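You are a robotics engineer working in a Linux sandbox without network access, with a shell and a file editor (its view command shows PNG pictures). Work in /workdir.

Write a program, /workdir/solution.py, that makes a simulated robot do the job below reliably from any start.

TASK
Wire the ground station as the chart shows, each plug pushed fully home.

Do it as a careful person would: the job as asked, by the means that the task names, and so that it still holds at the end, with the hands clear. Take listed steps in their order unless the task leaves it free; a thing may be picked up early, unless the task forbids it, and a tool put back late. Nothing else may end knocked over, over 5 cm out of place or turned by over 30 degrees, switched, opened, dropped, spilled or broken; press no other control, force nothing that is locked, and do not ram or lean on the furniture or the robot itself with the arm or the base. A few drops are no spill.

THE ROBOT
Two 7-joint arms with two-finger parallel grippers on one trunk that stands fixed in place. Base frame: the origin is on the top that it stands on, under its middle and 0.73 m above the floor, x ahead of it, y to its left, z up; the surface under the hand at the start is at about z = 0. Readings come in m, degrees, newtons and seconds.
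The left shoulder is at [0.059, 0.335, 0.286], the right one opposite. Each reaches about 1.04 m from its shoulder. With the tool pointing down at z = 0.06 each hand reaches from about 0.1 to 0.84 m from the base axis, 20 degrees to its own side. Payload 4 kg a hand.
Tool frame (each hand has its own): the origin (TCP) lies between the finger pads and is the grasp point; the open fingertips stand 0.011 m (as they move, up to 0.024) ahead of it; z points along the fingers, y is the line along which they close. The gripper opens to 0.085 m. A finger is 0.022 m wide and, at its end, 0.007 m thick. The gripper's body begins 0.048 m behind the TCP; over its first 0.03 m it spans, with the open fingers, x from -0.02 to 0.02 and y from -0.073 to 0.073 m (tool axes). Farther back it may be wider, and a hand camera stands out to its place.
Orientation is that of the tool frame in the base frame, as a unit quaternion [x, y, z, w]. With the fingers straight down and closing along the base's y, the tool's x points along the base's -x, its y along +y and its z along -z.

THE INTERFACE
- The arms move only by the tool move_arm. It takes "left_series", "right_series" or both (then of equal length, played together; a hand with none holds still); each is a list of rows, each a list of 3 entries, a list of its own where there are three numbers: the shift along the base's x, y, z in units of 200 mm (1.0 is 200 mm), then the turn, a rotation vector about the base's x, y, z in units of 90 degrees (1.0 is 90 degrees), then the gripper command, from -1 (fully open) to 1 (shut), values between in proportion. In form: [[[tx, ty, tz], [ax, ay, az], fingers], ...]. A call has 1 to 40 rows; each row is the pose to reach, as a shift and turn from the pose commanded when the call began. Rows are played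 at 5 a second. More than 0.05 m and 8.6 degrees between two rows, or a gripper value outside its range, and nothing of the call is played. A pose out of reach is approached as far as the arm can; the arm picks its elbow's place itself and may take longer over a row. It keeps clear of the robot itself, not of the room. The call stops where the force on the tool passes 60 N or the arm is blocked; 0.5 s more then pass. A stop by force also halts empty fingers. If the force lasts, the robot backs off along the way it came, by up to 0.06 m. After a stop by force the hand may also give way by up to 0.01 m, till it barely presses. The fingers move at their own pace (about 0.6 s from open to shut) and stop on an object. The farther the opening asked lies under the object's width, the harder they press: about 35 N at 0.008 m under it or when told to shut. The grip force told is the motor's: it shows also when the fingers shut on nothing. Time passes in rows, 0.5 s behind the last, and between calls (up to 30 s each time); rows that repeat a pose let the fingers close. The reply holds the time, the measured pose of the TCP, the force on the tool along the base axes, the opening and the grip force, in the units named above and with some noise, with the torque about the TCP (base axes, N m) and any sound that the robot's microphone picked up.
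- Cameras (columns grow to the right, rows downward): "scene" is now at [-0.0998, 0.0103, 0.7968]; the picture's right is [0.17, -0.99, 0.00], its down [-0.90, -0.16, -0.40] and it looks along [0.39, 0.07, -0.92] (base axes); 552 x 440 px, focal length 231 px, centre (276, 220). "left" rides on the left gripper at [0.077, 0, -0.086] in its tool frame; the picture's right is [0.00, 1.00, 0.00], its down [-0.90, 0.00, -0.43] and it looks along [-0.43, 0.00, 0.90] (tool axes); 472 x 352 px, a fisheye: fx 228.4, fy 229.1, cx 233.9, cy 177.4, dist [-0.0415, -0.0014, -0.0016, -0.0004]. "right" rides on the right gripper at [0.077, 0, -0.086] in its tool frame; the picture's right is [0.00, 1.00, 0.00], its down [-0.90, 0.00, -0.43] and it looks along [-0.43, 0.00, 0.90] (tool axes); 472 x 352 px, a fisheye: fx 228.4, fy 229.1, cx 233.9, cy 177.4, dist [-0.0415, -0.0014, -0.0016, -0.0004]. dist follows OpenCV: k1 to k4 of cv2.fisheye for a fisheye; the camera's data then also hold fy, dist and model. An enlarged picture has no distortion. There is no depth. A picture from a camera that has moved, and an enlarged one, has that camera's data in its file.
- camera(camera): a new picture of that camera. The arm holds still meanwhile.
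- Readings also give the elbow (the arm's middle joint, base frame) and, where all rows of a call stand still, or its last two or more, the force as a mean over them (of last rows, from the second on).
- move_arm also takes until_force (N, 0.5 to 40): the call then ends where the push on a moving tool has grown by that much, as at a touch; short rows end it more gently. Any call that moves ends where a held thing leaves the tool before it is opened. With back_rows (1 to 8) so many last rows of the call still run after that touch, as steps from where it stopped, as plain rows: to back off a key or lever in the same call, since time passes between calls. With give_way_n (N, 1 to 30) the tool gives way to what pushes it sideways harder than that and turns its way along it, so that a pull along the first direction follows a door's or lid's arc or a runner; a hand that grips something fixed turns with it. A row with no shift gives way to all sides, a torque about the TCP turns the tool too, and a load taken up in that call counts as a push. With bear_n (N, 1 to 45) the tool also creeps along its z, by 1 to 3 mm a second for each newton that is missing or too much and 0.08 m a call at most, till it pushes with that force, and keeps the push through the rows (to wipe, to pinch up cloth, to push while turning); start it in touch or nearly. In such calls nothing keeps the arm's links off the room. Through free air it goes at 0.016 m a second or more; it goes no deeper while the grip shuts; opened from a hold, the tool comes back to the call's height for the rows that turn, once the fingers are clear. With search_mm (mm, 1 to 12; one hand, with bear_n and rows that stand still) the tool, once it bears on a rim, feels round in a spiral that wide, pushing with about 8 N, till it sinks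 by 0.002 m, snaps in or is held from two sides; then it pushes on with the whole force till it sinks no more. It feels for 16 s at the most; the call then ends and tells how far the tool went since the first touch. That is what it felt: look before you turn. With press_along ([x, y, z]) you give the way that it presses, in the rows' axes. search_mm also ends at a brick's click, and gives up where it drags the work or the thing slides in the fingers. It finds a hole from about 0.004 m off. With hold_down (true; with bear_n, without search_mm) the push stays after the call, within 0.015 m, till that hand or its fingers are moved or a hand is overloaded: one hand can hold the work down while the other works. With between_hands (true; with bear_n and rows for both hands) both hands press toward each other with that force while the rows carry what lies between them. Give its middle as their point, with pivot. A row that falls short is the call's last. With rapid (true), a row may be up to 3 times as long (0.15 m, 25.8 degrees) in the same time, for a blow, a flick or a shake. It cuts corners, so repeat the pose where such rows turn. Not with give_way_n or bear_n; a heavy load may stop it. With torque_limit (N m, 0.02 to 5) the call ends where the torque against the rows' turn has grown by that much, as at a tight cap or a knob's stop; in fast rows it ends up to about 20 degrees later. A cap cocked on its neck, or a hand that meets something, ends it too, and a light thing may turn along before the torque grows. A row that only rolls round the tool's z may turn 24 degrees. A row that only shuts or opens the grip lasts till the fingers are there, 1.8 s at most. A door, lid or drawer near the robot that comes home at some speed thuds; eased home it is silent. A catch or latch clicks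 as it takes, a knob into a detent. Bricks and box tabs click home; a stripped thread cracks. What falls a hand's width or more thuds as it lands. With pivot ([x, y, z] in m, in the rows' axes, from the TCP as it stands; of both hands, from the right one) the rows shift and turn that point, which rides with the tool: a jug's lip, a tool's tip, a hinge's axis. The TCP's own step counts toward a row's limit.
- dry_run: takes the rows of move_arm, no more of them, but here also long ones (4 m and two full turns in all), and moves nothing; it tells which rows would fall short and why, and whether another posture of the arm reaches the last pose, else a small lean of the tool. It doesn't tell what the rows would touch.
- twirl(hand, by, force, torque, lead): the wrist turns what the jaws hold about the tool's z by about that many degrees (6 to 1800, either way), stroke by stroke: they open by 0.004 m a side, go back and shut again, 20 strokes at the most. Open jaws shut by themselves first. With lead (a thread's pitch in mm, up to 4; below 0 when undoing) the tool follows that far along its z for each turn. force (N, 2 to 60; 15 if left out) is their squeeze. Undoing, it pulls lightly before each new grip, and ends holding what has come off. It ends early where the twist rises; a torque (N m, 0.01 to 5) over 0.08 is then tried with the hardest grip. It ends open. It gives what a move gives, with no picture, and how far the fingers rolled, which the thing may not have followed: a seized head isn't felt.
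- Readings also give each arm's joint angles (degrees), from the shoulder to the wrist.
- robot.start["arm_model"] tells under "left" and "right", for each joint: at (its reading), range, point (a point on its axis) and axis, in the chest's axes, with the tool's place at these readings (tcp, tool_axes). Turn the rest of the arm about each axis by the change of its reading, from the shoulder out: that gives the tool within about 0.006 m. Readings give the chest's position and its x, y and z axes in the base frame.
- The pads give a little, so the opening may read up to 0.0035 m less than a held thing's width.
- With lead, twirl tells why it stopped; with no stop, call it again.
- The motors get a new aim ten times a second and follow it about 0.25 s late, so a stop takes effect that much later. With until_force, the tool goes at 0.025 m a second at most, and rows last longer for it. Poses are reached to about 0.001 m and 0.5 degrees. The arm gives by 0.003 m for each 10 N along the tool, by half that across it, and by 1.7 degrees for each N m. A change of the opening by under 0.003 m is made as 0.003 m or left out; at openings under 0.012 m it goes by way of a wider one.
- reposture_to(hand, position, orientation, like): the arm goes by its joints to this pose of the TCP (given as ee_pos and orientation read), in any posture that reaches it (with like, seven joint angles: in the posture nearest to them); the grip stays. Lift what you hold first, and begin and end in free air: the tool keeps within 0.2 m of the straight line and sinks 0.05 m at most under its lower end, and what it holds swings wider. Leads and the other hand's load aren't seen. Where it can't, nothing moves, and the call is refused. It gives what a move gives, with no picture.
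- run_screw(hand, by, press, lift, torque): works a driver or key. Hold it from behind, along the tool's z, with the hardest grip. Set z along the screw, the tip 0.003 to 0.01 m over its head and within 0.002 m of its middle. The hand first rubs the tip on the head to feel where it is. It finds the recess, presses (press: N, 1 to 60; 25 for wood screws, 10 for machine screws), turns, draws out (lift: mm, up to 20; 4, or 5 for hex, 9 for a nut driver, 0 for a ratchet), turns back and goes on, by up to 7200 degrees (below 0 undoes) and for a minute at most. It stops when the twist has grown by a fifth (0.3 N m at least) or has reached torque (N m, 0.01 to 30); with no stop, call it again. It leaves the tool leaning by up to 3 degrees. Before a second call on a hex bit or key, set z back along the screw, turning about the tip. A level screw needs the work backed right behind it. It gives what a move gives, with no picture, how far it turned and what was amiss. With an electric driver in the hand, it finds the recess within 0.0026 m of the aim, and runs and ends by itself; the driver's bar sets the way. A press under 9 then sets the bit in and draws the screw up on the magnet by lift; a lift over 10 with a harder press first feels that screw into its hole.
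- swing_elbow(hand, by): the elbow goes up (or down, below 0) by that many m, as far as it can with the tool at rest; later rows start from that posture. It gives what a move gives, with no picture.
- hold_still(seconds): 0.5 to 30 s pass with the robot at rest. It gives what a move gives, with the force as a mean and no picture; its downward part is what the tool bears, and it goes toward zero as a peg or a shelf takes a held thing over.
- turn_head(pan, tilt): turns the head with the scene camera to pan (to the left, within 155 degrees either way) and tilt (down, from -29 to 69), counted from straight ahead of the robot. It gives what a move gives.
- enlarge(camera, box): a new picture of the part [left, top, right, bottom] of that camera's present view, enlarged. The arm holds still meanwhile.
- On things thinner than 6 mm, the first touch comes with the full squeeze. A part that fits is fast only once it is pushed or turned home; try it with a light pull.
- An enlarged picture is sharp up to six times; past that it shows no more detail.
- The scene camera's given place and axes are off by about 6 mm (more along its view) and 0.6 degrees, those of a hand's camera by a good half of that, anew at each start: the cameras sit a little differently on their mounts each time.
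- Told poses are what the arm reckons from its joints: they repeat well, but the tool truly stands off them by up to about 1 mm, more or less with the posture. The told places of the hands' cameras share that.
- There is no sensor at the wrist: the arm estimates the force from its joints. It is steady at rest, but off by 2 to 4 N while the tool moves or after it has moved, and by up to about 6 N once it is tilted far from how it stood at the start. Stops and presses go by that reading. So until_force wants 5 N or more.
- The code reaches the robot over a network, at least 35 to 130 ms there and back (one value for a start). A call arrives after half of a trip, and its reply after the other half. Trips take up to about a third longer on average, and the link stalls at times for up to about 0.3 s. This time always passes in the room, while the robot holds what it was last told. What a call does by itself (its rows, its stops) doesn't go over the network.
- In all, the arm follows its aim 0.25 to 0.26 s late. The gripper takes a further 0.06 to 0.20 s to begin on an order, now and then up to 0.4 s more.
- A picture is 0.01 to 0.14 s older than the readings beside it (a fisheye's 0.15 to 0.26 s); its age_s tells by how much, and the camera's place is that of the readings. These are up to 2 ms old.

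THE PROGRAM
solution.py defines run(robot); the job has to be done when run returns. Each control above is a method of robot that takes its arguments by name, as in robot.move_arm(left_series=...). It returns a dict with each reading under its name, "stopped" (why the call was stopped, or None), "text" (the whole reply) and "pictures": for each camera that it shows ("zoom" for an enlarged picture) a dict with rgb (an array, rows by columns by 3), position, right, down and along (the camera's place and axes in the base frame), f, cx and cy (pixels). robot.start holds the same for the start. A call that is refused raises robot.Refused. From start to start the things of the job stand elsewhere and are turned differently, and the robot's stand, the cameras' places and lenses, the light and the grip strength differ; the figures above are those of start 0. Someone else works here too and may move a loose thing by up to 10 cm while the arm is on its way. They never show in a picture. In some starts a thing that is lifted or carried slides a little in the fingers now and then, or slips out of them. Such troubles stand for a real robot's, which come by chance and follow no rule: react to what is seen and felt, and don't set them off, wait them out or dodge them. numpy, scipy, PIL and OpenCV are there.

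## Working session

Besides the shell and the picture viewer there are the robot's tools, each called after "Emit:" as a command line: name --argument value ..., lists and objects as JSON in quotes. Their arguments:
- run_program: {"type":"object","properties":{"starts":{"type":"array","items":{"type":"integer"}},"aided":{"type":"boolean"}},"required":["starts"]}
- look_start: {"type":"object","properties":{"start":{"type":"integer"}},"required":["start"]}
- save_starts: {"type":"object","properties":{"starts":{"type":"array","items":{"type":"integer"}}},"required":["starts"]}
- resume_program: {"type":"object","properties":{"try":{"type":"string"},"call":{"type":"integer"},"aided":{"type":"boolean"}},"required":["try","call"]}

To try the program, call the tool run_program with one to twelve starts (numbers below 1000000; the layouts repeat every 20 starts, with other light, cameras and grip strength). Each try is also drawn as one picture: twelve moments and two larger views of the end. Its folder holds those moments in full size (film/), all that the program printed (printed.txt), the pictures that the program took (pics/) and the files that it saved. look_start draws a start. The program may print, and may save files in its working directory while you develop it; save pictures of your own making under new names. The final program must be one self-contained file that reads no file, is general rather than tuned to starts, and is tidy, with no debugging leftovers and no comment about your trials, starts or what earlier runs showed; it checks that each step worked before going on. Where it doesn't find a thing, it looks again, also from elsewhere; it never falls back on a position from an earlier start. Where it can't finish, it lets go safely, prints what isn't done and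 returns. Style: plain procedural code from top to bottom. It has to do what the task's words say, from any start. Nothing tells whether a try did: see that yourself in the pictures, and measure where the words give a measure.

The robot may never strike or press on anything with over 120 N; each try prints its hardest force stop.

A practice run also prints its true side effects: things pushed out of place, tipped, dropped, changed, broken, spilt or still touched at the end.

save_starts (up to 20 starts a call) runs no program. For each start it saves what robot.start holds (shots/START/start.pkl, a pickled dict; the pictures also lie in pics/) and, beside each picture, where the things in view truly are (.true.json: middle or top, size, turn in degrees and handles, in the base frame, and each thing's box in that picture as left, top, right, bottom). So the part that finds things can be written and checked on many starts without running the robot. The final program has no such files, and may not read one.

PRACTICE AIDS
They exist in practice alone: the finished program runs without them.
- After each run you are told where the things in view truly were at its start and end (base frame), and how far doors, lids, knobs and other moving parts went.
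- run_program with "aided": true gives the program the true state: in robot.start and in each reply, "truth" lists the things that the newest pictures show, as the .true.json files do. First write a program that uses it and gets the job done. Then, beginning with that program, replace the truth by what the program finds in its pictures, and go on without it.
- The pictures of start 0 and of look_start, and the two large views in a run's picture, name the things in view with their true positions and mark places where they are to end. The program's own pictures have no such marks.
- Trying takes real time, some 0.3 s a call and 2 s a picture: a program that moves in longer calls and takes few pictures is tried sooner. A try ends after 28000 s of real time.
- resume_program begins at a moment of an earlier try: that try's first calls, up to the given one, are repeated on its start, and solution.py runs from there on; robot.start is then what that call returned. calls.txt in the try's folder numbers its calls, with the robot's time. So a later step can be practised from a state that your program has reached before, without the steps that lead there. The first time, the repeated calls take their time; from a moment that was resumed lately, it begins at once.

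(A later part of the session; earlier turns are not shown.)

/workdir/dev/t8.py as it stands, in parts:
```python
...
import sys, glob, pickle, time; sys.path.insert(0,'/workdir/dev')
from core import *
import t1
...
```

```bash
cd /workdir && sed -n 860,1280p dev/core.py
```

```text
def sockets_of(plugs):
    return tuple(sorted(plug['socket'] for plug in plugs if plug['socket'] is not None))


def all_plugs(leads):
    return [plug for lead in leads for plug in lead]


def filled_sockets(bot):
    return set(sockets_of(all_plugs(bot['leads'])))


def seated_plug(station, socket):
    """A plug that is home in that socket."""
    return {'centre': to_base(station, -BODY_END, SOCKET_V[socket], SOCKET_Z), 'heading': station['yaw'],
            'colour': SOCKET_COLOURS[socket], 'socket': socket}


def seated_plugs(view, station):
    plugs = []
    for socket, colour in enumerate(SOCKET_COLOURS):
        plug = fit_plug(view, colour, seated_plug(station, socket)['centre'], [station['yaw']], 0.007)
        if plug['score'] > 0.45:
            plugs.append(dict(plug, socket=socket))
    return plugs


def bulky_things(view):
    """Where a top view shows something red or yellow that is too big for a plug."""
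    mask = (view['maps'].max(0) > 0.3).astype(np.uint8)
    wide = cv2.morphologyEx(mask, cv2.MORPH_OPEN, disc(0.016 / view['step']))
    return cv2.dilate(wide, disc(0.012 / view['step'])) > 0


def seem_one(view, plug, other):
    apart = np.linalg.norm(view_place(view, plug['centre']) - view_place(view, other['centre'])) * view['step']
    return plug['colour'] == other['colour'] and apart <= 0.014


def further_plugs(view, station, known, least):
    """The plugs on the table that a top view shows besides the known ones."""
    u, v = np.moveaxis(to_station(station, view['points']), -1, 0)
    on_table = ((u < -0.003) | (np.abs(v) > STATION_HALF)) & (np.abs(v) < STATION_HALF + 0.11) & ~bulky_things(view)
    return [plug for plug in loose_plugs(view, on_table, least) if not any(seem_one(view, plug, k) for k in known)]


def pointing_as_before(view, plug, leads):
    """The plug, turned round if one lay there the other way before and the view hardly speaks against that."""
    for before in all_plugs(leads):
        same = before['colour'] == plug['colour'] and np.linalg.norm(before['centre'] - plug['centre']) < 0.025
        if same and before['score'] and np.cos(before['heading'] - plug['heading']) < -0.7:
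            reverse = refit_plug(view, plug, np.arange(168, 193, 4), 0.006)
            return reverse if reverse['score'] > plug['score'] - 0.1 else plug
    return plug


def match_cost(before, plug, plugs):
    """How unlikely it is that a lead's end, as it was before, is now this one of the plugs or, for None, unseen."""
    if before is not None and before['socket'] in sockets_of(plugs):
        return -20 if plug is not None and plug['socket'] == before['socket'] else 60
    if plug is None:
        return 8
    doubt = -20 if plug['socket'] is not None else 5 - 25 * ramp(plug['score'], 0.45, 0.65)
    if before is None:
        return doubt
    way = np.linalg.norm(plug['centre'] - before['centre']) + 0.02 * abs(wrap(plug['heading'] - before['heading']))
    return doubt + min(5 * ramp(way, 0.004, 0.02) + way / 0.03, 12)


def best_matching(costs):
    """One cell of each lead's table, with the least sum and no index used twice but the last, which means unseen."""
    choices = {frozenset(): (0.0, [])}
    for table in costs:
        grown = {}
        for (used, (cost, cells)), cell in itertools.product(choices.items(), np.ndindex(table.shape)):
            taken = (used | set(cell)) - {len(table) - 1}
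            if not used & set(cell) and cost + table[cell] < grown.get(taken, (np.inf,))[0]:
                grown[taken] = (cost + table[cell], cells + [cell])
        choices = grown
    return min(choices.values())[1]


def whole_lead(view, first, second, path):
    """The lead of two plugs, its path raised along the rays of sight to where it hangs from the second."""
    heights = np.maximum(path[:, 2], cord_height(second, np.linspace(CORD_LENGTH, 0, len(path))))
    rays = path - view['eye']
    path = view['eye'] + rays * ((heights - view['eye'][2]) / rays[:, 2])[:, None]
    return [dict(first, path=path[:len(path) // 2]), dict(second, path=path[len(path) // 2:][::-1])]


def guessed_end(plug, path):
    heading = np.arctan2(*(path[-1] - path[-3])[1::-1])
    centre = (path[-1] - BOOT_END * heading_vector(heading)) * [1, 1, 0] + BODY_SIDE * UP
    return dict(plug, centre=centre, heading=heading, socket=None, score=0.0)


def join_plugs(view, plugs, earlier):
    """Sorts the plugs of one colour into leads, by their cords and by where the earlier leads' ends were."""
    joins, open_paths = zip(*(follow_cord(view, plug, plugs) for plug in plugs))
    one_way = np.array([[min(cost, 99) for cost, _ in row] for row in joins])
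    links = np.minimum((one_way + one_way.T) / 2, np.minimum(one_way, one_way.T) + 4)
    table = np.pad(10 * links / (links + 8) + np.diag([np.inf] * len(plugs)), (0, 1))
    costs = [table + np.add.outer(*([match_cost(end, plug, plugs) for plug in plugs + [None]] for end in lead))
             for lead in earlier]
    leads = []
    for i, j in map(sorted, best_matching(costs)):
        if j < len(plugs) and links[i, j] < 14:
            i, j = min((i, j), (j, i), key=lambda way: one_way[way])
            leads.append(whole_lead(view, plugs[i], plugs[j], joins[i][j][1]))
        elif j < len(plugs):
            leads.append([dict(plugs[k], path=open_paths[k][:len(open_paths[k]) // 2]) for k in (i, j)])
        elif i < len(plugs):
            leads.append(whole_lead(view, plugs[i], guessed_end(plugs[i], open_paths[i]), open_paths[i]))
    return leads


def sort_into_leads(view, plugs, earlier):
    leads = []
    for colour in (RED, YELLOW):
        count = SOCKET_COLOURS.count(colour)
        group = [plug for plug in plugs if plug['colour'] == colour][:count + 2]
        known = [lead for lead in earlier if lead[0]['colour'] == colour]
        if group:
            leads += join_plugs(view, group, known + [[None, None]] * (count // 2 - len(known)))
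    return leads


# ---------------------------------------------------------------- choosing how to take hold
# Obstacles are rows of x, y, z and radius. A grasp holds a plug's pin, body or cord, some way along it.

def balls(points, radius):
    points = np.reshape(points, (-1, 3))
    return np.column_stack([points, np.full(len(points), radius)])


def plug_balls(plug):
    axis = heading_vector(plug['heading'])
    return np.vstack([balls(plug['centre'] + np.outer(along, axis), radius) for along, radius in (
        (np.linspace(-0.007, 0.007, 4), BODY_SIDE), ([-0.015, -0.02], 0.004), ([0.016, 0.02, 0.024], 0.002))])


def fixed_obstacles(bot, sockets):
    """The station, plugs in the given sockets and bulky things on the table."""
    station = bot['station']
    v = np.arange(-STATION_HALF, STATION_HALF, 0.005)
    rows = [(-0.003, 0.003), (0, 0.025), (0, 0.05), (0, STATION_TOP), (0.015, STATION_TOP)]
    points = [to_base(station, u, v, z) for u, z in rows + [(0.03, z) for z in (0.08, 0.1, 0.12, 0.15)]]
    points += [to_base(station, np.arange(0, 0.1, 0.005), end, z) for end in v[[0, -1]] for z in (0.02, STATION_TOP)]
    plugs = [balls(to_base(station, np.arange(-0.04, 0, 0.006), SOCKET_V[k], SOCKET_Z), BODY_SIDE) for k in sockets]
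    return np.vstack([balls(np.vstack(points + [bot['bulky'] + 0.03 * UP]), 0.003)] + plugs)


def plug_obstacles(bot, plug):
    return np.vstack([plug_balls(other) for other in all_plugs(bot['leads']) if other is not plug])


def cord_obstacles(bot, plug, slope):
    """All cords but this plug's own half. A cord that lies on the plug is raised and falls off at that slope."""
    found = []
    for other in all_plugs(bot['leads']):
        if other is not plug:
            path = ndimage.zoom(other['path'], (2, 1), order=1) - 0.001 * UP
            along, across, _ = Rotation.from_euler('z', -plug['heading']).apply(path - plug['centre']).T
            crossing = path[(np.abs(along + 0.003) < 0.018) & (np.abs(across) < 0.004)]
            if len(crossing) and view_values(bot['view'], bot['view']['maps'][other['colour']], crossing).max() > 0.5:
                path[:, 2] = np.maximum(path[:, 2], 0.014 - slope * np.hypot(along, across))
            found.append(balls(path, 0.002))
    return np.vstack(found)


def clearance(pose, opening, obstacles):
    """How far the gripper at that pose stays from the obstacles."""
    x, y, z = turn_of(pose).inv().apply(obstacles[:, :3] - pose[:3]).T
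    above_tip = FINGERTIP - z
    heights = [0.0, 0.008, 0.016, 0.038, 0.051, 0.072, 0.095]
    fingers = opening / 2 + np.array([0.007, 0.007, 0.013, 0.016, 0.032])
    wide = np.interp(above_tip, heights, np.r_[fingers, 0.058, 0.066])
    ahead = np.interp(above_tip, heights, [0.011, 0.011, 0.014, 0.014, 0.02, 0.022, 0.055])
    behind = np.interp(above_tip, heights, [0.011, 0.011, 0.014, 0.014, 0.02, 0.04, 0.1])
    gaps = np.max([np.abs(y) - wide, x - behind, -x - ahead, -above_tip], 0)
    return np.min(gaps - obstacles[:, 3])


def grasp_pose(grasp):
    """The fingertips' middle comes over the grasp's point at the grasp's height."""
    pose = make_pose(grasp['point'] * [1, 1, 0] + grasp['tips'] * UP, grasp['heading'], grasp['lean'])
    return shifted(pose, -(FINGERTIP - 0.0013 * bool(np.any(grasp['lean']))) * turn_of(pose).apply(UP))


def plug_grasp(plug, tips=0.0018, opening=NARROW_OPENING, cost=0.0, along=-GRASP_BACK):
    return {'point': plug['centre'] + along * heading_vector(plug['heading']), 'heading': plug['heading'],
            'tips': plug['centre'][2] - BODY_SIDE + tips, 'lean': np.zeros(3), 'opening': opening, 'along': along,
            'part': 'body' if along < BODY_END + FINGER_SIDE else 'pin', 'cost': cost}


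def cord_grasps(bot, plug):
    """The grasps on the stretch of a plug's cord that is seen to lie on the table."""
    path, grasps = plug['path'], []
    tint = view_values(bot['view'], bot['view']['maps'][plug['colour']], path)
    for k in range(2, len(path) - 1, 2):
        if tint[k] > 0.5 and path[k, 2] < 0.006:
            grasps.append({'point': path[k], 'heading': np.arctan2(*(path[k - 1] - path[k + 1])[1::-1]), 'tips': 0.0008,
                           'lean': np.zeros(3), 'opening': 0.014, 'along': BOOT_END - 0.006 * k, 'part': 'cord',
                           'cost': 0.8 + 0.04 * k})
    return grasps


def leaning(station, grasp, degrees):
    """The grasp with the hand leaning away from the station, raised so that the lower finger clears the table."""
    lean, across = np.radians(degrees), abs(np.sin(grasp['heading'] - station['yaw']))
    rise = np.sin(lean) * (across * (grasp['opening'] / 2 + 0.005) + (1 - across) * FINGER_SIDE)
    return dict(grasp, lean=-lean * left_of(station['yaw']), tips=max(grasp['tips'], 0.001 + rise),
                cost=grasp['cost'] + 0.2 + 1.2 * lean)


def plugging_grasps(bot, plug):
    """The grasps from which a plug can go straight into a socket."""
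    grasps = [plug_grasp(plug), plug_grasp(plug, 0.0045, cost=0.1), plug_grasp(plug, 0.0045, 0.017, 0.3)]
    if plug['socket'] is None and abs(np.sin(plug['heading'] - bot['station']['yaw'])) > 0.9:
        grasps += [leaning(bot['station'], grasps[0], 7), leaning(bot['station'], dict(grasps[2], tips=0.0), 13)]
    return grasps if plug['score'] else []


def shifting_grasps(bot, plug):
    """The grasps by which a plug can be moved on the table: by any part of it or by its cord, upright or leaning."""
    grasps = cord_grasps(bot, plug)
    grasps += [leaning(bot['station'], grasp, degrees) for grasp in grasps[:4] for degrees in (7, 13)]
    if plug['score']:
        grasps += [plug_grasp(plug), plug_grasp(plug, 0.0045, cost=0.1), plug_grasp(plug, 0.003, 0.012, 0.7, 0.026)]
        grasps += [plug_grasp(plug, 0.0045, 0.017, 0.3 + 12 * abs(along), along)
                   for along in (-0.016, -0.006, 0.006, 0.012, 0.018)]
        grasps += [leaning(bot['station'], grasp, degrees) for degrees in (7, 13, 19, 25, 30)
                   for grasp in (plug_grasp(plug), plug_grasp(plug, opening=0.017, cost=0.2))]
    return grasps + [dict(grasp, heading=grasp['heading'] + np.pi, cost=grasp['cost'] + 0.3) for grasp in grasps]


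def failure_cost(bot, hand, grasp):
    """Grows with each failure of a grasp of this kind nearby, the more so the more alike it was."""
    spread = 0.12 if grasp['part'] == 'cord' else 0.022
    return sum((1 - ramp(np.linalg.norm(earlier['point'] - grasp['point']), 0.004, spread))
               * (0.5 + 0.25 * (earlier['hand'] == hand) + 0.25 * (abs(earlier['tips'] - grasp['tips']) < 0.001))
               for earlier in bot['failed'] if earlier['part'] == grasp['part'])


def cheapest_first(options):
    return sorted(options, key=lambda option: option['cost'])


def rated_grasps(bot, plug, grasps):
    """The grasps that keep clear of the station, for either hand, each with its cost, the best first."""
    fixed = fixed_obstacles(bot, filled_sockets(bot) - {plug['socket']})
    loose = np.vstack([plug_obstacles(bot, plug), cord_obstacles(bot, plug, 0.2)])
    rated = []
    for grasp in grasps:
        pose = grasp_pose(grasp)
        crowding = np.interp(clearance(pose, grasp['opening'], loose), [-0.006, -0.002, 0.0004], [2.5, 1.5, 0])
        if plug['socket'] is not None or clearance(pose, grasp['opening'], fixed) > 0:
            for hand in bot['stations']:
                cost = grasp['cost'] + crowding + strain(bot, hand, pose) + failure_cost(bot, hand, grasp)
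                if strain(bot, hand, pose) < 1.1:
                    rated.append(dict(grasp, hand=hand, cost=cost))
    return cheapest_first(rated)


def hold_of(pose, plug):
    """How a plug sits in fingers that shut at this pose: its middle in the tool frame, and how its pin points up."""
    centre, axis = turn_of(pose).inv().apply([plug['centre'] - pose[:3], heading_vector(plug['heading'])])
    return {'centre': centre * [1, 0, 1], 'pitch': -np.arcsin(axis[2])}


def held_point(hold, along, above=0.0):
    """A point of the held plug in the tool frame."""
    cos, sin = np.cos(hold['pitch']), np.sin(hold['pitch'])
    return hold['centre'] - np.stack([along * cos - above * sin, 0 * cos, along * sin + above * cos], -1)


def socket_pose(bot, hand, socket, gap, hold):
    """The pose that brings the held plug's pin in line with the socket and its body to that gap before it."""
    station, pin = bot['stations'][hand], PIN_LENGTHS[SOCKET_COLOURS[socket]]
    pose = make_pose(np.zeros(3), station['yaw'], np.clip(hold['pitch'], -0.2, 0.08) * left_of(station['yaw']))
    tip = turn_of(pose).apply(held_point(hold, BODY_END + pin))
    return shifted(pose, to_base(station, pin - gap, SOCKET_V[socket], SOCKET_Z) - tip)


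# ---------------------------------------------------------------- choosing the next step
# A step takes a plug by a grasp and either puts it into a socket or sets it down at a pose.

def seat_pose(bot, socket):
    return grasp_pose(plug_grasp(seated_plug(bot['station'], socket)))


def socket_cost(bot, hand, socket):
    return strain(bot, hand, seat_pose(bot, socket)) + 0.4 * bot['missed'].count((hand, socket))


def plugging_steps(bot, lead, plug, socket):
    steps = []
    for grasp in rated_grasps(bot, plug, plugging_grasps(bot, plug)):
        hand, poses = grasp['hand'], (grasp_pose(grasp), seat_pose(bot, socket))
        before, after = (twist_of(bot, hand, pose) + SIDES[hand] * from_shoulder(hand, pose)[1] for pose in poses)
        cost = grasp['cost'] + socket_cost(bot, hand, socket) + 0.8 * ramp(abs(after - before), 2.8, 4.2)
        if strain(bot, hand, poses[1]) < 1.1:
            steps.append({'lead': lead, 'plug': plug, 'grasp': grasp, 'socket': socket, 'cost': cost})
    return cheapest_first(steps)


def pushing_cost(bot, lead, plug, place):
    """How much bringing a plug to that place may push its lead's other end out past the station's ends."""
    other = other_end(lead, plug)
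    if other['socket'] is not None:
        return 0.0
    away = other['centre'] - plug['centre']
    push = np.clip(0.4 * (np.linalg.norm(away) - np.linalg.norm(other['centre'] - place)), 0, 0.05)
    before, after = abs(to_station(bot['station'], other['centre'] + np.outer([0, push], unit(away)))[:, 1] + 0.02)
    return 3 * (ramp(after, 0.3, 0.39) - ramp(before, 0.3, 0.39))


def resting_places(bot, lead, plug, hands):
    """Shifts and turns that would bring a plug to where those hands can take it from straight above, the best first."""
    station, other = bot['station'], other_end(lead, plug)
    fixed, plugs, cords = fixed_obstacles(bot, SOCKETS), plug_obstacles(bot, plug), cord_obstacles(bot, plug, 0.0)
    places = []
    for du, dv, turn in itertools.product(np.arange(-0.16, 0.161, 0.02), np.arange(-0.16, 0.161, 0.02), (0, -0.7, 0.7)):
        u, v = to_station(station, plug['centre']) + [du, dv]
        centre = to_base(station, u, v, BODY_SIDE)
        taut = ramp(np.linalg.norm(centre - other['centre']), 0.41, 0.47)
        in_view = -0.3 < u < -0.05 and abs(v + 0.015) < 0.335
        if 0.03 < np.hypot(du, dv) < 0.17 and in_view and (taut < 0.2 or other['socket'] is None):
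            pose = grasp_pose(plug_grasp({'centre': centre, 'heading': plug['heading'] + turn}))
            cost = (np.interp(clearance(pose, NARROW_OPENING, fixed), [-0.005, 0.004, 0.016], [3, 1, 0])
                    + np.interp(clearance(pose, NARROW_OPENING, plugs), [0, 0.015], [1.5, 0])
                    + np.interp(clearance(pose, NARROW_OPENING, cords), [-0.008, -0.002, 0.006], [1.5, 0.35, 0])
                    + min(strain(bot, hand, pose) for hand in hands) + 0.5 * taut + ramp(abs(v + 0.015), 0.28, 0.335)
                    + pushing_cost(bot, lead, plug, centre) + 7 * np.hypot(du, dv) + 0.5 * abs(turn))
            places.append({'shift': centre - plug['centre'], 'turn': turn, 'cost': cost})
    return cheapest_first(places)


def shifting_steps(bot, lead, plug, socket=None):
    """Ways to bring a plug to a place from where it can go into the socket, or into any."""
    hands = [hand for hand in bot['stations'] if socket is None or strain(bot, hand, seat_pose(bot, socket)) < 0.8]
    places, fixed = resting_places(bot, lead, plug, hands or bot['stations']), fixed_obstacles(bot, SOCKETS)
    steps = []
    for grasp in rated_grasps(bot, plug, shifting_grasps(bot, plug))[:16]:
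        far_back = grasp['along'] < -0.07
        for place in places:
            shift, turn = place['shift'], place['turn']
            pulls = unit(shift) @ unit(grasp['point'] - plug['centre']) >= 0.6
            if (turn and (far_back or np.any(grasp['lean']))) or (far_back and not pulls):
                continue
            target = grasp_pose(dict(grasp, point=grasp['point'] + shift, heading=grasp['heading'] + turn))
            if strain(bot, grasp['hand'], target) < 0.9 and clearance(target, grasp['opening'], fixed) > 0:
                steps.append({'lead': lead, 'plug': plug, 'grasp': grasp, 'socket': None, 'target': target,
                              'cost': grasp['cost'] + place['cost']})
                break
    return cheapest_first(steps)


def loop_of(station, pair):
    """About where a lead will lie once it joins the two sockets."""
    left, right = SOCKET_V[list(pair)]
    angle = np.linspace(0, np.pi, 40)
    depth = np.interp(abs(left - right), [0.06, 0.17, 0.33], [0.17, 0.15, 0.09])
    u, v = -0.036 - depth * np.sin(angle) ** 0.7, (left + right) / 2 + (left - right) / 2 * np.cos(angle)
    return to_base(station, u, v)


def opening_steps(bot, lead, pair):
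    """The steps that begin a loose lead. Near leads and wide spans come first, loops that would cover plugs last."""
    station = bot['station']
    ends = sorted(lead, key=lambda end: -to_station(station, end['centre'])[1])
    others = [end['centre'] for other in bot['leads'] if other is not lead for end in other if end['socket'] is None]
    nearness = np.array([np.linalg.norm(loop_of(station, pair)[:, :2] - centre[:2], axis=1).min() for centre in others])
    options = [plugging_steps(bot, lead, end, socket) for end, socket in zip(ends, pair)]
    depth = -to_station(station, np.vstack([end['path'] for end in lead]))[:, 0].mean()
    cost = (0.5 * np.sum(1 - ramp(nearness, 0.02, 0.06)) + 8 * depth - 3 * np.ptp(SOCKET_V[list(pair)])
            + sum(0.5 * (not steps) + 1.5 * np.linalg.norm(end['centre'] - socket_place(station, socket))
                  for steps, end, socket in zip(options, ends, pair)))
    steps = [dict(step, pair=pair) for steps in options for step in steps]
    for step in steps:
        step['cost'] += cost + pushing_cost(bot, lead, step['plug'], socket_place(station, step['socket']))
    return steps


def is_cramped(bot, plug):
    """Whether the station, with its sockets filled, would leave no room to take the plug from straight above."""
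    return clearance(grasp_pose(plug_grasp(plug)), NARROW_OPENING, fixed_obstacles(bot, SOCKETS)) < 0


def walls_in(bot, step, plugs):
    """Whether wiring the step's lead would close in one of these plugs of other leads."""
    left, right = SOCKET_V[list(step['pair'])]
    others = [plug for plug in plugs if not any(plug is end for end in step['lead'])]
    return any(right - 0.07 < to_station(bot['station'], plug['centre'])[1] < left + 0.07 for plug in others)


def lies_against(other, plug):
    distances = np.linalg.norm(np.vstack([other['path'], plug_balls(other)[:, :3]]) - plug['centre'], axis=1)
    return other is not plug and other['socket'] is None and distances.min() < 0.025


def within(steps, limit):
    return (step for step in steps if step['grasp']['cost'] < limit)


def possible_steps(bot):
    """The steps worth taking, the most pressing first. The longer nothing has helped, the less choosy it is."""
    partners = {a: b for pair in bot['pairs'] for a, b in (pair, pair[::-1])}
    ends = [(lead, plug) for lead in bot['leads'] for plug in lead]
    patience, last_resorts = 0.15 * bot['idle'], []
    for lead, plug in ends:
        if plug['socket'] is not None and plug['socket'] not in bot['home']:
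            yield from within(plugging_steps(bot, lead, plug, plug['socket']), 4)
    for lead, plug in ends:
        socket = partners.get(other_end(lead, plug)['socket'])
        if plug['socket'] is None and socket is not None and socket not in filled_sockets(bot):
            direct = plugging_steps(bot, lead, plug, socket)
            yield from within(direct, 1.1 + patience)
            shifts = shifting_steps(bot, lead, plug, socket)
```

```bash
cd /workdir && sed -n 1280,1680p dev/core.py; cat dev/hooks.py
```

```text
            shifts = shifting_steps(bot, lead, plug, socket)
            yield from within(shifts, 2.2 + patience)
            yield from within(direct, 2.2 + patience)
            for other_lead, other in ends:
                if lies_against(other, plug):
                    yield from within(shifting_steps(bot, other_lead, other), 2 - patience)
            last_resorts += direct + shifts
    loose = [lead for lead in bot['leads'] if not sockets_of(lead)]
    free = [pair for pair in bot['pairs'] if not filled_sockets(bot) & set(pair)]
    steps = cheapest_first(step for lead in loose for pair in free if SOCKET_COLOURS[pair[0]] == lead[0]['colour']
                           for step in opening_steps(bot, lead, pair))
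    cramped = [plug for plug in all_plugs(loose) if bot['idle'] < 8 and plug['score'] and is_cramped(bot, plug)]
    urgent = [step for step in steps if any(step['plug'] is plug for plug in cramped)]
    yield from within((step for step in urgent if not walls_in(bot, step, cramped)), 1.1)
    for lead, plug in sorted(ends, key=lambda end: -to_station(bot['station'], end[1]['centre'])[0]):
        if any(plug is other for other in cramped):
            yield from within(shifting_steps(bot, lead, plug), 2.6)
    yield from within(steps, 1.4 + patience)
    shifts = [step for lead in loose for plug in lead for step in shifting_steps(bot, lead, plug)]
    yield from sorted(last_resorts + shifts + steps, key=lambda step: step['grasp']['cost'] + 0.1 * step['cost'])


def step_poses(bot, step):
    """The poses of a step from the hand's present place to where it is high up again."""
    hand, pose = step['grasp']['hand'], grasp_pose(step['grasp'])
    way = way_over(present_pose(bot, hand), pose)
    if step['socket'] is None:
        return way + [step['target'], at_height(step['target'], TRAVEL_HEIGHT)]
    hold = hold_of(pose, step['plug'])
    before, home = (socket_pose(bot, hand, step['socket'], gap, hold) for gap in (LOOK_GAP, -0.02))
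    return way + way_over(pose, before, CARRY_HEIGHT) + [home]


def next_step(bot):
    """The most pressing step that the arm can reach through, or None."""
    refused = []
    for step in possible_steps(bot):
        hand, poses = step['grasp']['hand'], step_poses(bot, step)
        ends = np.r_[SIDES[hand], poses[2][:4], poses[-1][:4]]
        if not any(np.linalg.norm(ends - other) < 0.01 for other in refused):
            if in_reach(bot, hand, poses):
                return step
            refused.append(ends)
    return None


# ---------------------------------------------------------------- looking at the leads

def sight_plug(bot, hand, plug):
    """The plug as the hand camera finds it near its expected place, or None. A loose one may point the other way."""
    view = close_view(bot, hand, plug['centre'], plug['heading'], 0.045)
    seen, reverse = (refit_plug(view, plug, np.arange(-12, 13, 4) + turn, 0.01) for turn in (0, 180))
    if plug['socket'] is None and reverse['score'] > seen['score'] + 0.08:
        seen = reverse
    seen = refit_plug(view, seen, np.arange(-6, 7), 0.005)
    return seen if seen['score'] > 0.45 else None


def check_seat(bot, hand, socket):
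    """Notes whether the hand over a socket sees its plug fully home. Gives a list with the plug, if there is one."""
    station = bot['stations'][hand]
    seen = sight_plug(bot, hand, seated_plug(station, socket))
    bot['home'].discard(socket)
    if seen is not None and to_station(station, seen['centre'])[0] > -BODY_END - 0.0022:
        bot['home'].add(socket)
    return [] if seen is None else [dict(seen, socket=socket)]


def hover_at(bot, poses, height):
    """Brings a hand to whichever of the poses is easiest to reach. Gives that hand, or None."""
    for hand, pose in sorted(itertools.product(bot['stations'], poses), key=lambda option: strain(bot, *option))[:6]:
        park(bot, other_hand(hand))
        way = way_over(present_pose(bot, hand), pose, height)
        if in_reach(bot, hand, way) and arrive(bot, hand, way):
            return hand
    return None


def visit_seat(bot, socket):
    pose = raised(seat_pose(bot, socket), HOVER)
    hand = hover_at(bot, [pose], pose[2])
    return [] if hand is None else check_seat(bot, hand, socket)


def plugs_from_above(bot, place, known):
    """The plugs around a place on the table that a hand camera shows besides the known ones."""
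    station = bot['station']
    point = to_base(station, *np.clip(to_station(station, place), [-0.34, -0.38], [-0.03, 0.34]), BODY_SIDE)
    angles = np.radians(np.arange(0, 360, 45))
    poses = [at_height(make_pose(point + 0.04 * heading_vector(angle), angle), 0.17) for angle in angles]
    hand = hover_at(bot, [pose for pose in poses if to_station(station, pose[:3])[0] < -0.05], TRAVEL_HEIGHT)
    if hand is None:
        return []
    return further_plugs(close_view(bot, hand, point, present_pose(bot, hand)[3], 0.1), station, known, 0.55)


def likely_places(bot, leads, plugs):
    """Where to look for the plugs that the leads lack: at faint finds, earlier places and guesses, or all over."""
    seen = [plug for plug in all_plugs(leads) if plug['score']]
    places = []
    for plug in plugs + all_plugs(bot['leads']) + all_plugs(leads):
        alike = [other['centre'] for other in seen if other['colour'] == plug['colour']]
        if (len(alike) < SOCKET_COLOURS.count(plug['colour']) and plug['socket'] is None
                and all(np.linalg.norm(plug['centre'] - centre) > 0.015 for centre in alike)
                and all(np.linalg.norm(plug['centre'] - centre) > 0.05 for centre in places)):
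            places.append(plug['centre'])
    if len(leads) < len(bot['pairs']) or bot['idle'] % 4 == 3:
        places += [to_base(bot['station'], u, v) for u in (-0.1, -0.26) for v in np.linspace(-0.32, 0.32, 5)]
    return places


def look_at_leads(bot):
    """Finds the plugs, in sockets or loose, and which belong together. What the head misses, a hand looks for."""
    for hand in HANDS:
        park(bot, hand)
    station = bot['station']
    pictures = head_pictures(bot, to_base(station, [0.05, 0.05, -0.38, -0.38], [0.42, -0.46, 0.42, -0.46]), 0.0009)
    view = top_view(pictures, to_base(station, 0.1, 0.44, 0.004), station['yaw'], (520, 940), 0.001)
    plugs = seated_plugs(view, station)
    for socket in filled_sockets(bot) - set(sockets_of(plugs)):
        plugs += visit_seat(bot, socket)
    plugs += [pointing_as_before(view, plug, bot['leads']) for plug in further_plugs(view, station, plugs, 0.45)]
    leads = sort_into_leads(view, plugs, bot['leads'])
    for place in likely_places(bot, leads, plugs):
        seen = [plug for plug in all_plugs(leads) if plug['score']]
        found = plugs_from_above(bot, place, seen) if len(seen) < len(SOCKET_V) else []
        if found:
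            leads = sort_into_leads(view, seen + found, bot['leads'])
    for hand in HANDS:
        park(bot, hand)
    bot.update(view=view, leads=leads, bulky=view['points'][::8, ::8][bulky_things(view)[::8, ::8]])
    bot['home'] &= filled_sockets(bot)


# ---------------------------------------------------------------- taking, shifting and plugging in

def sight_grasp(bot, step):
    """Corrects the step's grasp by the hand camera. Tells whether the lead still lies there."""
    grasp, plug = step['grasp'], step['plug']
    if grasp['part'] != 'cord':
        seen = sight_plug(bot, grasp['hand'], plug)
        if seen is None:
            return False
        turn = wrap(seen['heading'] - plug['heading'])
        grasp.update(point=plug_grasp(seen, along=grasp['along'])['point'], heading=grasp['heading'] + turn)
        plug.update(centre=seen['centre'], heading=seen['heading'])
        return abs(turn) < np.pi / 2
    view = close_view(bot, grasp['hand'], grasp['point'], grasp['heading'], 0.045)
    middles = grasp['point'] + np.outer(np.arange(-0.005, 0.0051, 0.0005), left_of(grasp['heading']))
    points = middles[:, None] + np.outer(np.linspace(-0.008, 0.008, 9), heading_vector(grasp['heading']))
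    tint = ndimage.gaussian_filter1d(view_values(view, view['maps'][plug['colour']], points).mean(1), 2)
    grasp['point'] = middles[tint.argmax()]
    return tint.max() > 0.5


def sight_hold(bot, hand, colour, hold):
    """How the plug now sits in the fingers, by where its cord, boot and body end in the picture, or None."""
    now, step = present_pose(bot, hand), 0.0002
    turn, pivot = turn_of(now), held_point(hold, -GRASP_BACK)
    picture = hand_picture(bot, hand, now[:3] + turn.apply(pivot), 0.032)
    eye = turn.inv().apply(picture['position'] - now[:3])
    x, y = np.meshgrid(np.arange(-0.05, 0.04, step), np.linspace(-0.001, 0.001, 5))
    rgb = resample([picture], now[:3] + np.stack([x, y, 0 * x + pivot[2]], -1) @ turn.as_matrix().T)[0]
    changes = -ndimage.gaussian_filter1d(colour_maps(rgb)[colour].mean(0), 2.5, order=1)
    grid = np.meshgrid(np.arange(-0.008, 0.008, 0.0001), np.radians(np.arange(-30, 30.1, 0.5)))
    slide, pitch = np.reshape(grid, (2, -1))
    holds = {'centre': pivot + np.outer(slide, [1, 0, 0]), 'pitch': pitch}
    scores = 0
    for along, above, change in PLUG_EDGES:
        rays = held_point(holds, along + GRASP_BACK, above) - eye
        scores = scores + change * np.interp(eye[0] + rays[:, 0] * (pivot[2] - eye[2]) / rays[:, 2], x[0], changes)
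    best = scores.argmax()
    if scores[best] < 0.2:
        return None
    seen = {'centre': holds['centre'][best], 'pitch': pitch[best] - np.clip(pitch[best], *PITCH_DOUBT)}
    return dict(seen, centre=held_point(seen, GRASP_BACK), slide=slide[best])


def holds_anything(bot, hand):
    return bot['readings'][hand + '_gripper_width'] > 0.001


def holds_body(bot, hand):
    return 0.0095 < bot['readings'][hand + '_gripper_width'] < 0.0145


def let_go(bot, hand, opening=NARROW_OPENING):
    """Opens the fingers and draws them off what they held."""
    set_fingers(bot, hand, opening)
    return arrive(bot, hand, [raised(present_pose(bot, hand), HOVER)], 0.02, 0.004)


def shut_on(bot, hand, grasp):
    """Shuts the fingers and tells whether they hold that part alone. A plug's body is first felt with a light grip."""
    if grasp['part'] != 'body':
        return set_fingers(bot, hand, 0.0) < 0.0062
    set_fingers(bot, hand, 0.0135)
    if set_fingers(bot, hand, 0.01) * np.cos(np.linalg.norm(grasp['lean'])) > 0.013:
        return False
    set_fingers(bot, hand, 0.0)
    return holds_body(bot, hand)


def take_hold(bot, step):
    """Comes over the grasp, looks again, goes down and shuts. Tells whether the fingers hold what they should."""
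    grasp, hand = step['grasp'], step['grasp']['hand']
    aim_fingers(bot, hand, grasp['opening'])
    way = way_over(present_pose(bot, hand), raised(grasp_pose(grasp), HOVER))
    if not (arrive(bot, hand, way) and sight_grasp(bot, step)):
        return False
    pose = grasp_pose(grasp)
    if not arrive(bot, hand, [raised(pose, 0.016)], 0.02, 0.0018):
        return False
    move(bot, hand, [pose], 0.004, until_force=8)
    if present_pose(bot, hand)[2] < pose[2] + 0.003 and shut_on(bot, hand, grasp):
        return True
    let_go(bot, hand, grasp['opening'])
    return False


def put_down(bot, step, way, target):
    """Carries what is held along the way toward the target as far as its cord allows, lowers it and lets go."""
    hand, start = step['grasp']['hand'], present_pose(bot, step['grasp']['hand'])
    if not arrive(bot, hand, way + [raised(target, 0.018)], 0.02, 0.004, until_force=12):
        target = at_height(present_pose(bot, hand), target[2])
    if holds_anything(bot, hand):
        move(bot, hand, [raised(target, 0.002)], 0.004, until_force=8)
    let_go(bot, hand, step['grasp']['opening'] + 0.004)
    plug = step['plug']
    plug.update(centre=plug['centre'] + target[:3] - start[:3], heading=plug['heading'] + target[3] - start[3])


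def shift_plug(bot, step):
    put_down(bot, step, [raised(present_pose(bot, step['grasp']['hand']), 0.018)], step['target'])


def lay_aside(bot, step, hold):
    """Lays the held plug on a free place near the hand, to be taken anew."""
    hand, plug = step['grasp']['hand'], step['plug']
    now = present_pose(bot, hand)
    plug.update(centre=now[:3] + turn_of(now).apply(hold['centre']), heading=now[3])
    nearby = {'shift': (BODY_SIDE - plug['centre'][2]) * UP - 0.05 * heading_vector(bot['station']['yaw']), 'turn': 0.0}
    best = next(iter(resting_places(bot, step['lead'], plug, [hand])), nearby)
    target = make_pose(now[:3] + best['shift'], now[3] + best['turn'], now[4:])
    put_down(bot, step, way_over(now, target, CARRY_HEIGHT)[:2], target)


def snapped(replies):
    return any('snap' in str(reply.get('heard')) for reply in replies)


def push_home(bot, hand, socket, hold, search):
    """Pushes the held plug in, with search after feeling for the hole. Tells whether it went all the way.

    Where a plug snaps in, the hand learns how far to the side it has aimed.
    """
    ahead, seat = heading_vector(bot['stations'][hand]['yaw']), socket_pose(bot, hand, socket, 0.0, hold)
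    replies = []
    for force in (7, 25, 36) if search else (20, 30, 40):
        beyond = shifted(present_pose(bot, hand) if replies else seat, 0.055 * ahead)
        replies.append(move(bot, hand, [beyond], 0.003, until_force=force))
        if force < 10:
            replies.append(play(bot, hand, still_rows(bot, hand), bear_n=20, search_mm=5, press_along=ahead.tolist()))
        gap = (seat - present_pose(bot, hand))[:3] @ ahead
        if snapped(replies) or gap < 0.0005 or (gap > 0.008 and force > 10):
            break
    if snapped(replies):
        aside = to_station(bot['stations'][hand], present_pose(bot, hand)[:3])[1] - SOCKET_V[socket]
        correct_sideways(bot, hand, 0.5 * np.clip(aside, -0.002, 0.002))
    return snapped(replies) or gap < 0.002


def bring_in(bot, step, hold):
    """Carries the held plug to the step's socket and pushes it in, unless it has come to sit askew in the fingers."""
    hand, socket, colour = step['grasp']['hand'], step['socket'], step['plug']['colour']
    way = way_over(present_pose(bot, hand), socket_pose(bot, hand, socket, LOOK_GAP, hold), CARRY_HEIGHT)
    if not arrive(bot, hand, way, 0.03, 0.004, until_force=18):
        return False
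    leeway = 1 + 0.5 * bot['missed'].count((hand, socket))
    for search in (False, True):
        seen = sight_hold(bot, hand, colour, hold) if holds_body(bot, hand) else None
        if seen is None or abs(seen['pitch']) > 0.14 * leeway or abs(seen['slide']) > 0.0035 * leeway:
            return False
        if not arrive(bot, hand, [socket_pose(bot, hand, socket, PIN_LENGTHS[colour] + 0.005, seen)], 0.01):
            return False
        if push_home(bot, hand, socket, seen, search):
            return True
        arrive(bot, hand, [socket_pose(bot, hand, socket, LOOK_GAP, seen)], 0.005, 0.004)
    return False


def plug_in(bot, step):
    """Puts the held plug into the step's socket or, failing that, on the table. Tells whether it is home."""
    hand, socket, plug = step['grasp']['hand'], step['socket'], step['plug']
    hold = hold_of(present_pose(bot, hand), plug)
    if plug['socket'] == socket:
        push_home(bot, hand, socket, hold, False)
    if plug['socket'] == socket or bring_in(bot, step, hold):
        plug.update(seated_plug(bot['station'], socket))
        let_go(bot, hand)
        check_seat(bot, hand, socket)
    elif holds_anything(bot, hand):
        lay_aside(bot, step, hold)
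    else:
        let_go(bot, hand)
    if socket not in bot['home']:
        bot['missed'].append((hand, socket))
    return socket in bot['home']


# ---------------------------------------------------------------- the job

def get_ready(bot):
    """Finds the station, reads the chart and sets the cameras right. Gives what is amiss, or None."""
    bot['station'] = locate_station(bot)
    if bot['station'] is None:
        return 'The station was not found.'
    for hand in HANDS:
        choose_wrist(bot, hand)
        park(bot, hand)
    bot['pairs'] = look_at_chart(bot)
    if bot['pairs'] is None:
        return 'The chart could not be read.'
    for turn, hand in itertools.product((0.0, 0.5), HANDS):
        if hand not in bot['stations']:
            arrive(bot, hand, [park_pose(bot, hand) + make_pose(-0.1 * turn * UP, SIDES[hand] * turn)])
            station = measure_station(bot, hand) if correct_hand_camera(bot, hand) else None
            if station is not None:
                bot['stations'][hand] = station
    if not bot['stations']:
        return 'Neither hand camera found the sockets.'
    pool_stations(bot)
    for extra_pan in (0, 15, -15):
        face_leads(bot, extra_pan)
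        if correct_head_camera(bot):
            return None
    return 'The head camera did not find the sockets again.'


def missing_pairs(bot):
    wired = [sockets_of(lead) for lead in bot['leads']]
    return [pair for pair in bot['pairs'] if pair not in wired or not set(pair) <= bot['home']]


def wire_up(bot):
    """Looks and takes one step at a time, until all is wired or nothing helps any more."""
    for _ in range(90):
        look_at_leads(bot)
        if not missing_pairs(bot):
            for socket in SOCKETS:
                visit_seat(bot, socket)
        if not missing_pairs(bot) or bot['idle'] > 24:
            return
        step = next_step(bot)
        bot['idle'] += 1
        if step is None:
            face_leads(bot, 15 * (-1) ** bot['idle'])
        elif not take_hold(bot, step):
            bot['failed'].append(step['grasp'])
        elif step['socket'] is None:
            shift_plug(bot, step)
        elif plug_in(bot, step):
            bot['idle'] = 0


def clear_hands(bot):
    """Lowers and lets go whatever is still held, and takes both hands away."""
    for hand in HANDS:
        if bot['fingers'][hand] == 1:
            move(bot, hand, [at_height(present_pose(bot, hand), FINGERTIP + 0.004)], 0.004, until_force=8)
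            let_go(bot, hand)
        park(bot, hand)


def run(robot):
    bot = {'robot': robot, 'readings': dict(robot.start), 'fingers': dict.fromkeys(HANDS, -1.0),
           'flipped': {hand: robot.start[hand + '_joint angles'][5] < 0 for hand in HANDS},
           'errors': {camera: np.zeros(6) for camera in HANDS + ('scene',)},
           'stations': {}, 'leads': [], 'home': set(), 'failed': [], 'missed': [], 'idle': 0}
    try:
        amiss = get_ready(bot)
    except robot.Refused as refusal:
        amiss = f'A call was refused: {refusal}'
    if amiss:
        print(amiss, 'Nothing is wired.')
        return
    try:
        wire_up(bot)
    except robot.Refused as refusal:
        print('A call was refused:', refusal)
    clear_hands(bot)
    for a, b in missing_pairs(bot):
        kind = LEAD_KINDS[SOCKET_COLOURS[a]]
        print(f'Not done: the {kind} lead between sockets {a + 1} and {b + 1} from the left.')
    if not missing_pairs(bot):
        print('All leads are wired as the chart shows, and every plug is home.')
import sys; sys.path.insert(0, '/workdir/dev')
import devtools
devtools.install(globals())
```

```bash
cd /workdir && python dev/t8.py survey 0 5 17 2>&1 | tail -20; python dev/t8.py runs/020_start157/210_look.pkl 2>&1 | tail; sed 's/from core import/from core_before import/' dev/t8.py > tmp/t8b.py && PYTHONPATH=dev python tmp/t8b.py survey 0 5 17 | tail -20
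```

```text
0 5 R(-71,-150,-83;0.83) r t1.8 o21 L0 body-6 gc0.00 -> 7 c0.80 0.1s
    cramped R(-71,-150,-83;0.83) r t1.8 o21 L0 body-6 gc0.00 -> [-152. -145.] c1.06
5 5 R(-43,-155,-80;0.85) r t4.0 o17 L13 body-6 gc0.77 -> 7 c1.60 0.1s
    cramped R(-43,-155,-80;0.85) r t4.0 o17 L13 body-6 gc0.67 -> [-110. -150.] c1.39
    cramped Y(-23,-312,-76;0.82) r t7.5 o21 L25 body-6 gc0.72 -> [ -95. -227.] c1.51
17 5 R(-49,141,91;0.82) l t2.9 o21 L7 body-6 gc0.35 -> 3 c0.97 0.1s
    cramped R(-49,141,91;0.82) l t2.9 o21 L7 body-6 gc0.35 -> [-112.   96.] c0.85
    cramped R(-32,-300,-88;0.81) l t6.0 o21 L19 body-6 gc1.41 -> [ -80. -294.] c2.34
210 Y(-244,-148,-113;0.71) l t5.9 o21 L19 body-6 gc0.90 -> [-210. -143.] c1.20 0.1s
210 Y(-244,-148,-113;0.71) l t3.0 o12 L0 pin26 gc1.00 -> [-215. -172.] c1.30 0.1s
210 Y(-244,-148,-113;0.71) l t7.4 o21 L25 body-6 gc1.02 -> [-212. -143.] c1.33 0.1s
210 Y(-244,-148,-113;0.71) l t8.6 o21 L30 body-6 gc1.13 -> [-214. -143.] c1.43 0.1s
210 Y(-244,-148,-113;0.71) l t6.6 o17 L25 body-6 gc1.22 -> [-212. -143.] c1.53 0.1s
210 Y(-244,-148,-113;0.71) r t0.8 o14 L0 cord-83 gc1.20 -> [-236.  -38.] c1.56 0.1sTraceback (most recent call last):
  File "/workdir/tmp/t8b.py", line 3, in <module>
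    from core_before import *
  File "/workdir/dev/core_before.py", line 8, in <module>
    import cv2
ModuleNotFoundError: No module named 'cv2'
```

```bash
cd /workdir && python tmp/t8b.py survey 0 5 17 | tail -20; python tmp/t8b.py runs/020_start157/210_look.pkl | tail
```

```text
0 5 R(-71,-150,-83;0.83) r t1.8 o21 L0 body-6 gc0.00 -> 7 c0.80 0.1s
    cramped R(-71,-150,-83;0.83) r t1.8 o21 L0 body-6 gc0.00 -> [-152. -145.] c1.06
5 5 R(-43,-155,-80;0.85) r t4.0 o17 L13 body-6 gc0.77 -> 7 c1.60 0.1s
    cramped R(-43,-155,-80;0.85) r t4.0 o17 L13 body-6 gc0.67 -> [-110. -150.] c1.39
    cramped Y(-23,-312,-76;0.82) r t7.5 o21 L25 body-6 gc0.72 -> [ -95. -227.] c1.51
17 5 R(-49,141,91;0.82) l t2.9 o21 L7 body-6 gc0.35 -> 3 c0.97 0.1s
    cramped R(-49,141,91;0.82) l t2.9 o21 L7 body-6 gc0.35 -> [-112.   96.] c0.85
    cramped R(-32,-300,-88;0.81) l t6.0 o21 L19 body-6 gc1.41 -> [ -80. -294.] c2.34
210 Y(-244,-148,-113;0.71) l t5.9 o21 L19 body-6 gc0.90 -> [-210. -143.] c1.20 0.1s
210 Y(-244,-148,-113;0.71) l t3.0 o12 L0 pin26 gc1.00 -> [-215. -172.] c1.30 0.1s
210 Y(-244,-148,-113;0.71) l t7.4 o21 L25 body-6 gc1.02 -> [-212. -143.] c1.33 0.1s
210 Y(-244,-148,-113;0.71) l t8.6 o21 L30 body-6 gc1.13 -> [-214. -143.] c1.43 0.1s
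210 Y(-244,-148,-113;0.71) l t6.6 o17 L25 body-6 gc1.22 -> [-212. -143.] c1.53 0.1s
210 Y(-244,-148,-113;0.71) r t0.8 o14 L0 cord-83 gc1.20 -> [-236.  -38.] c1.56 0.1s
```

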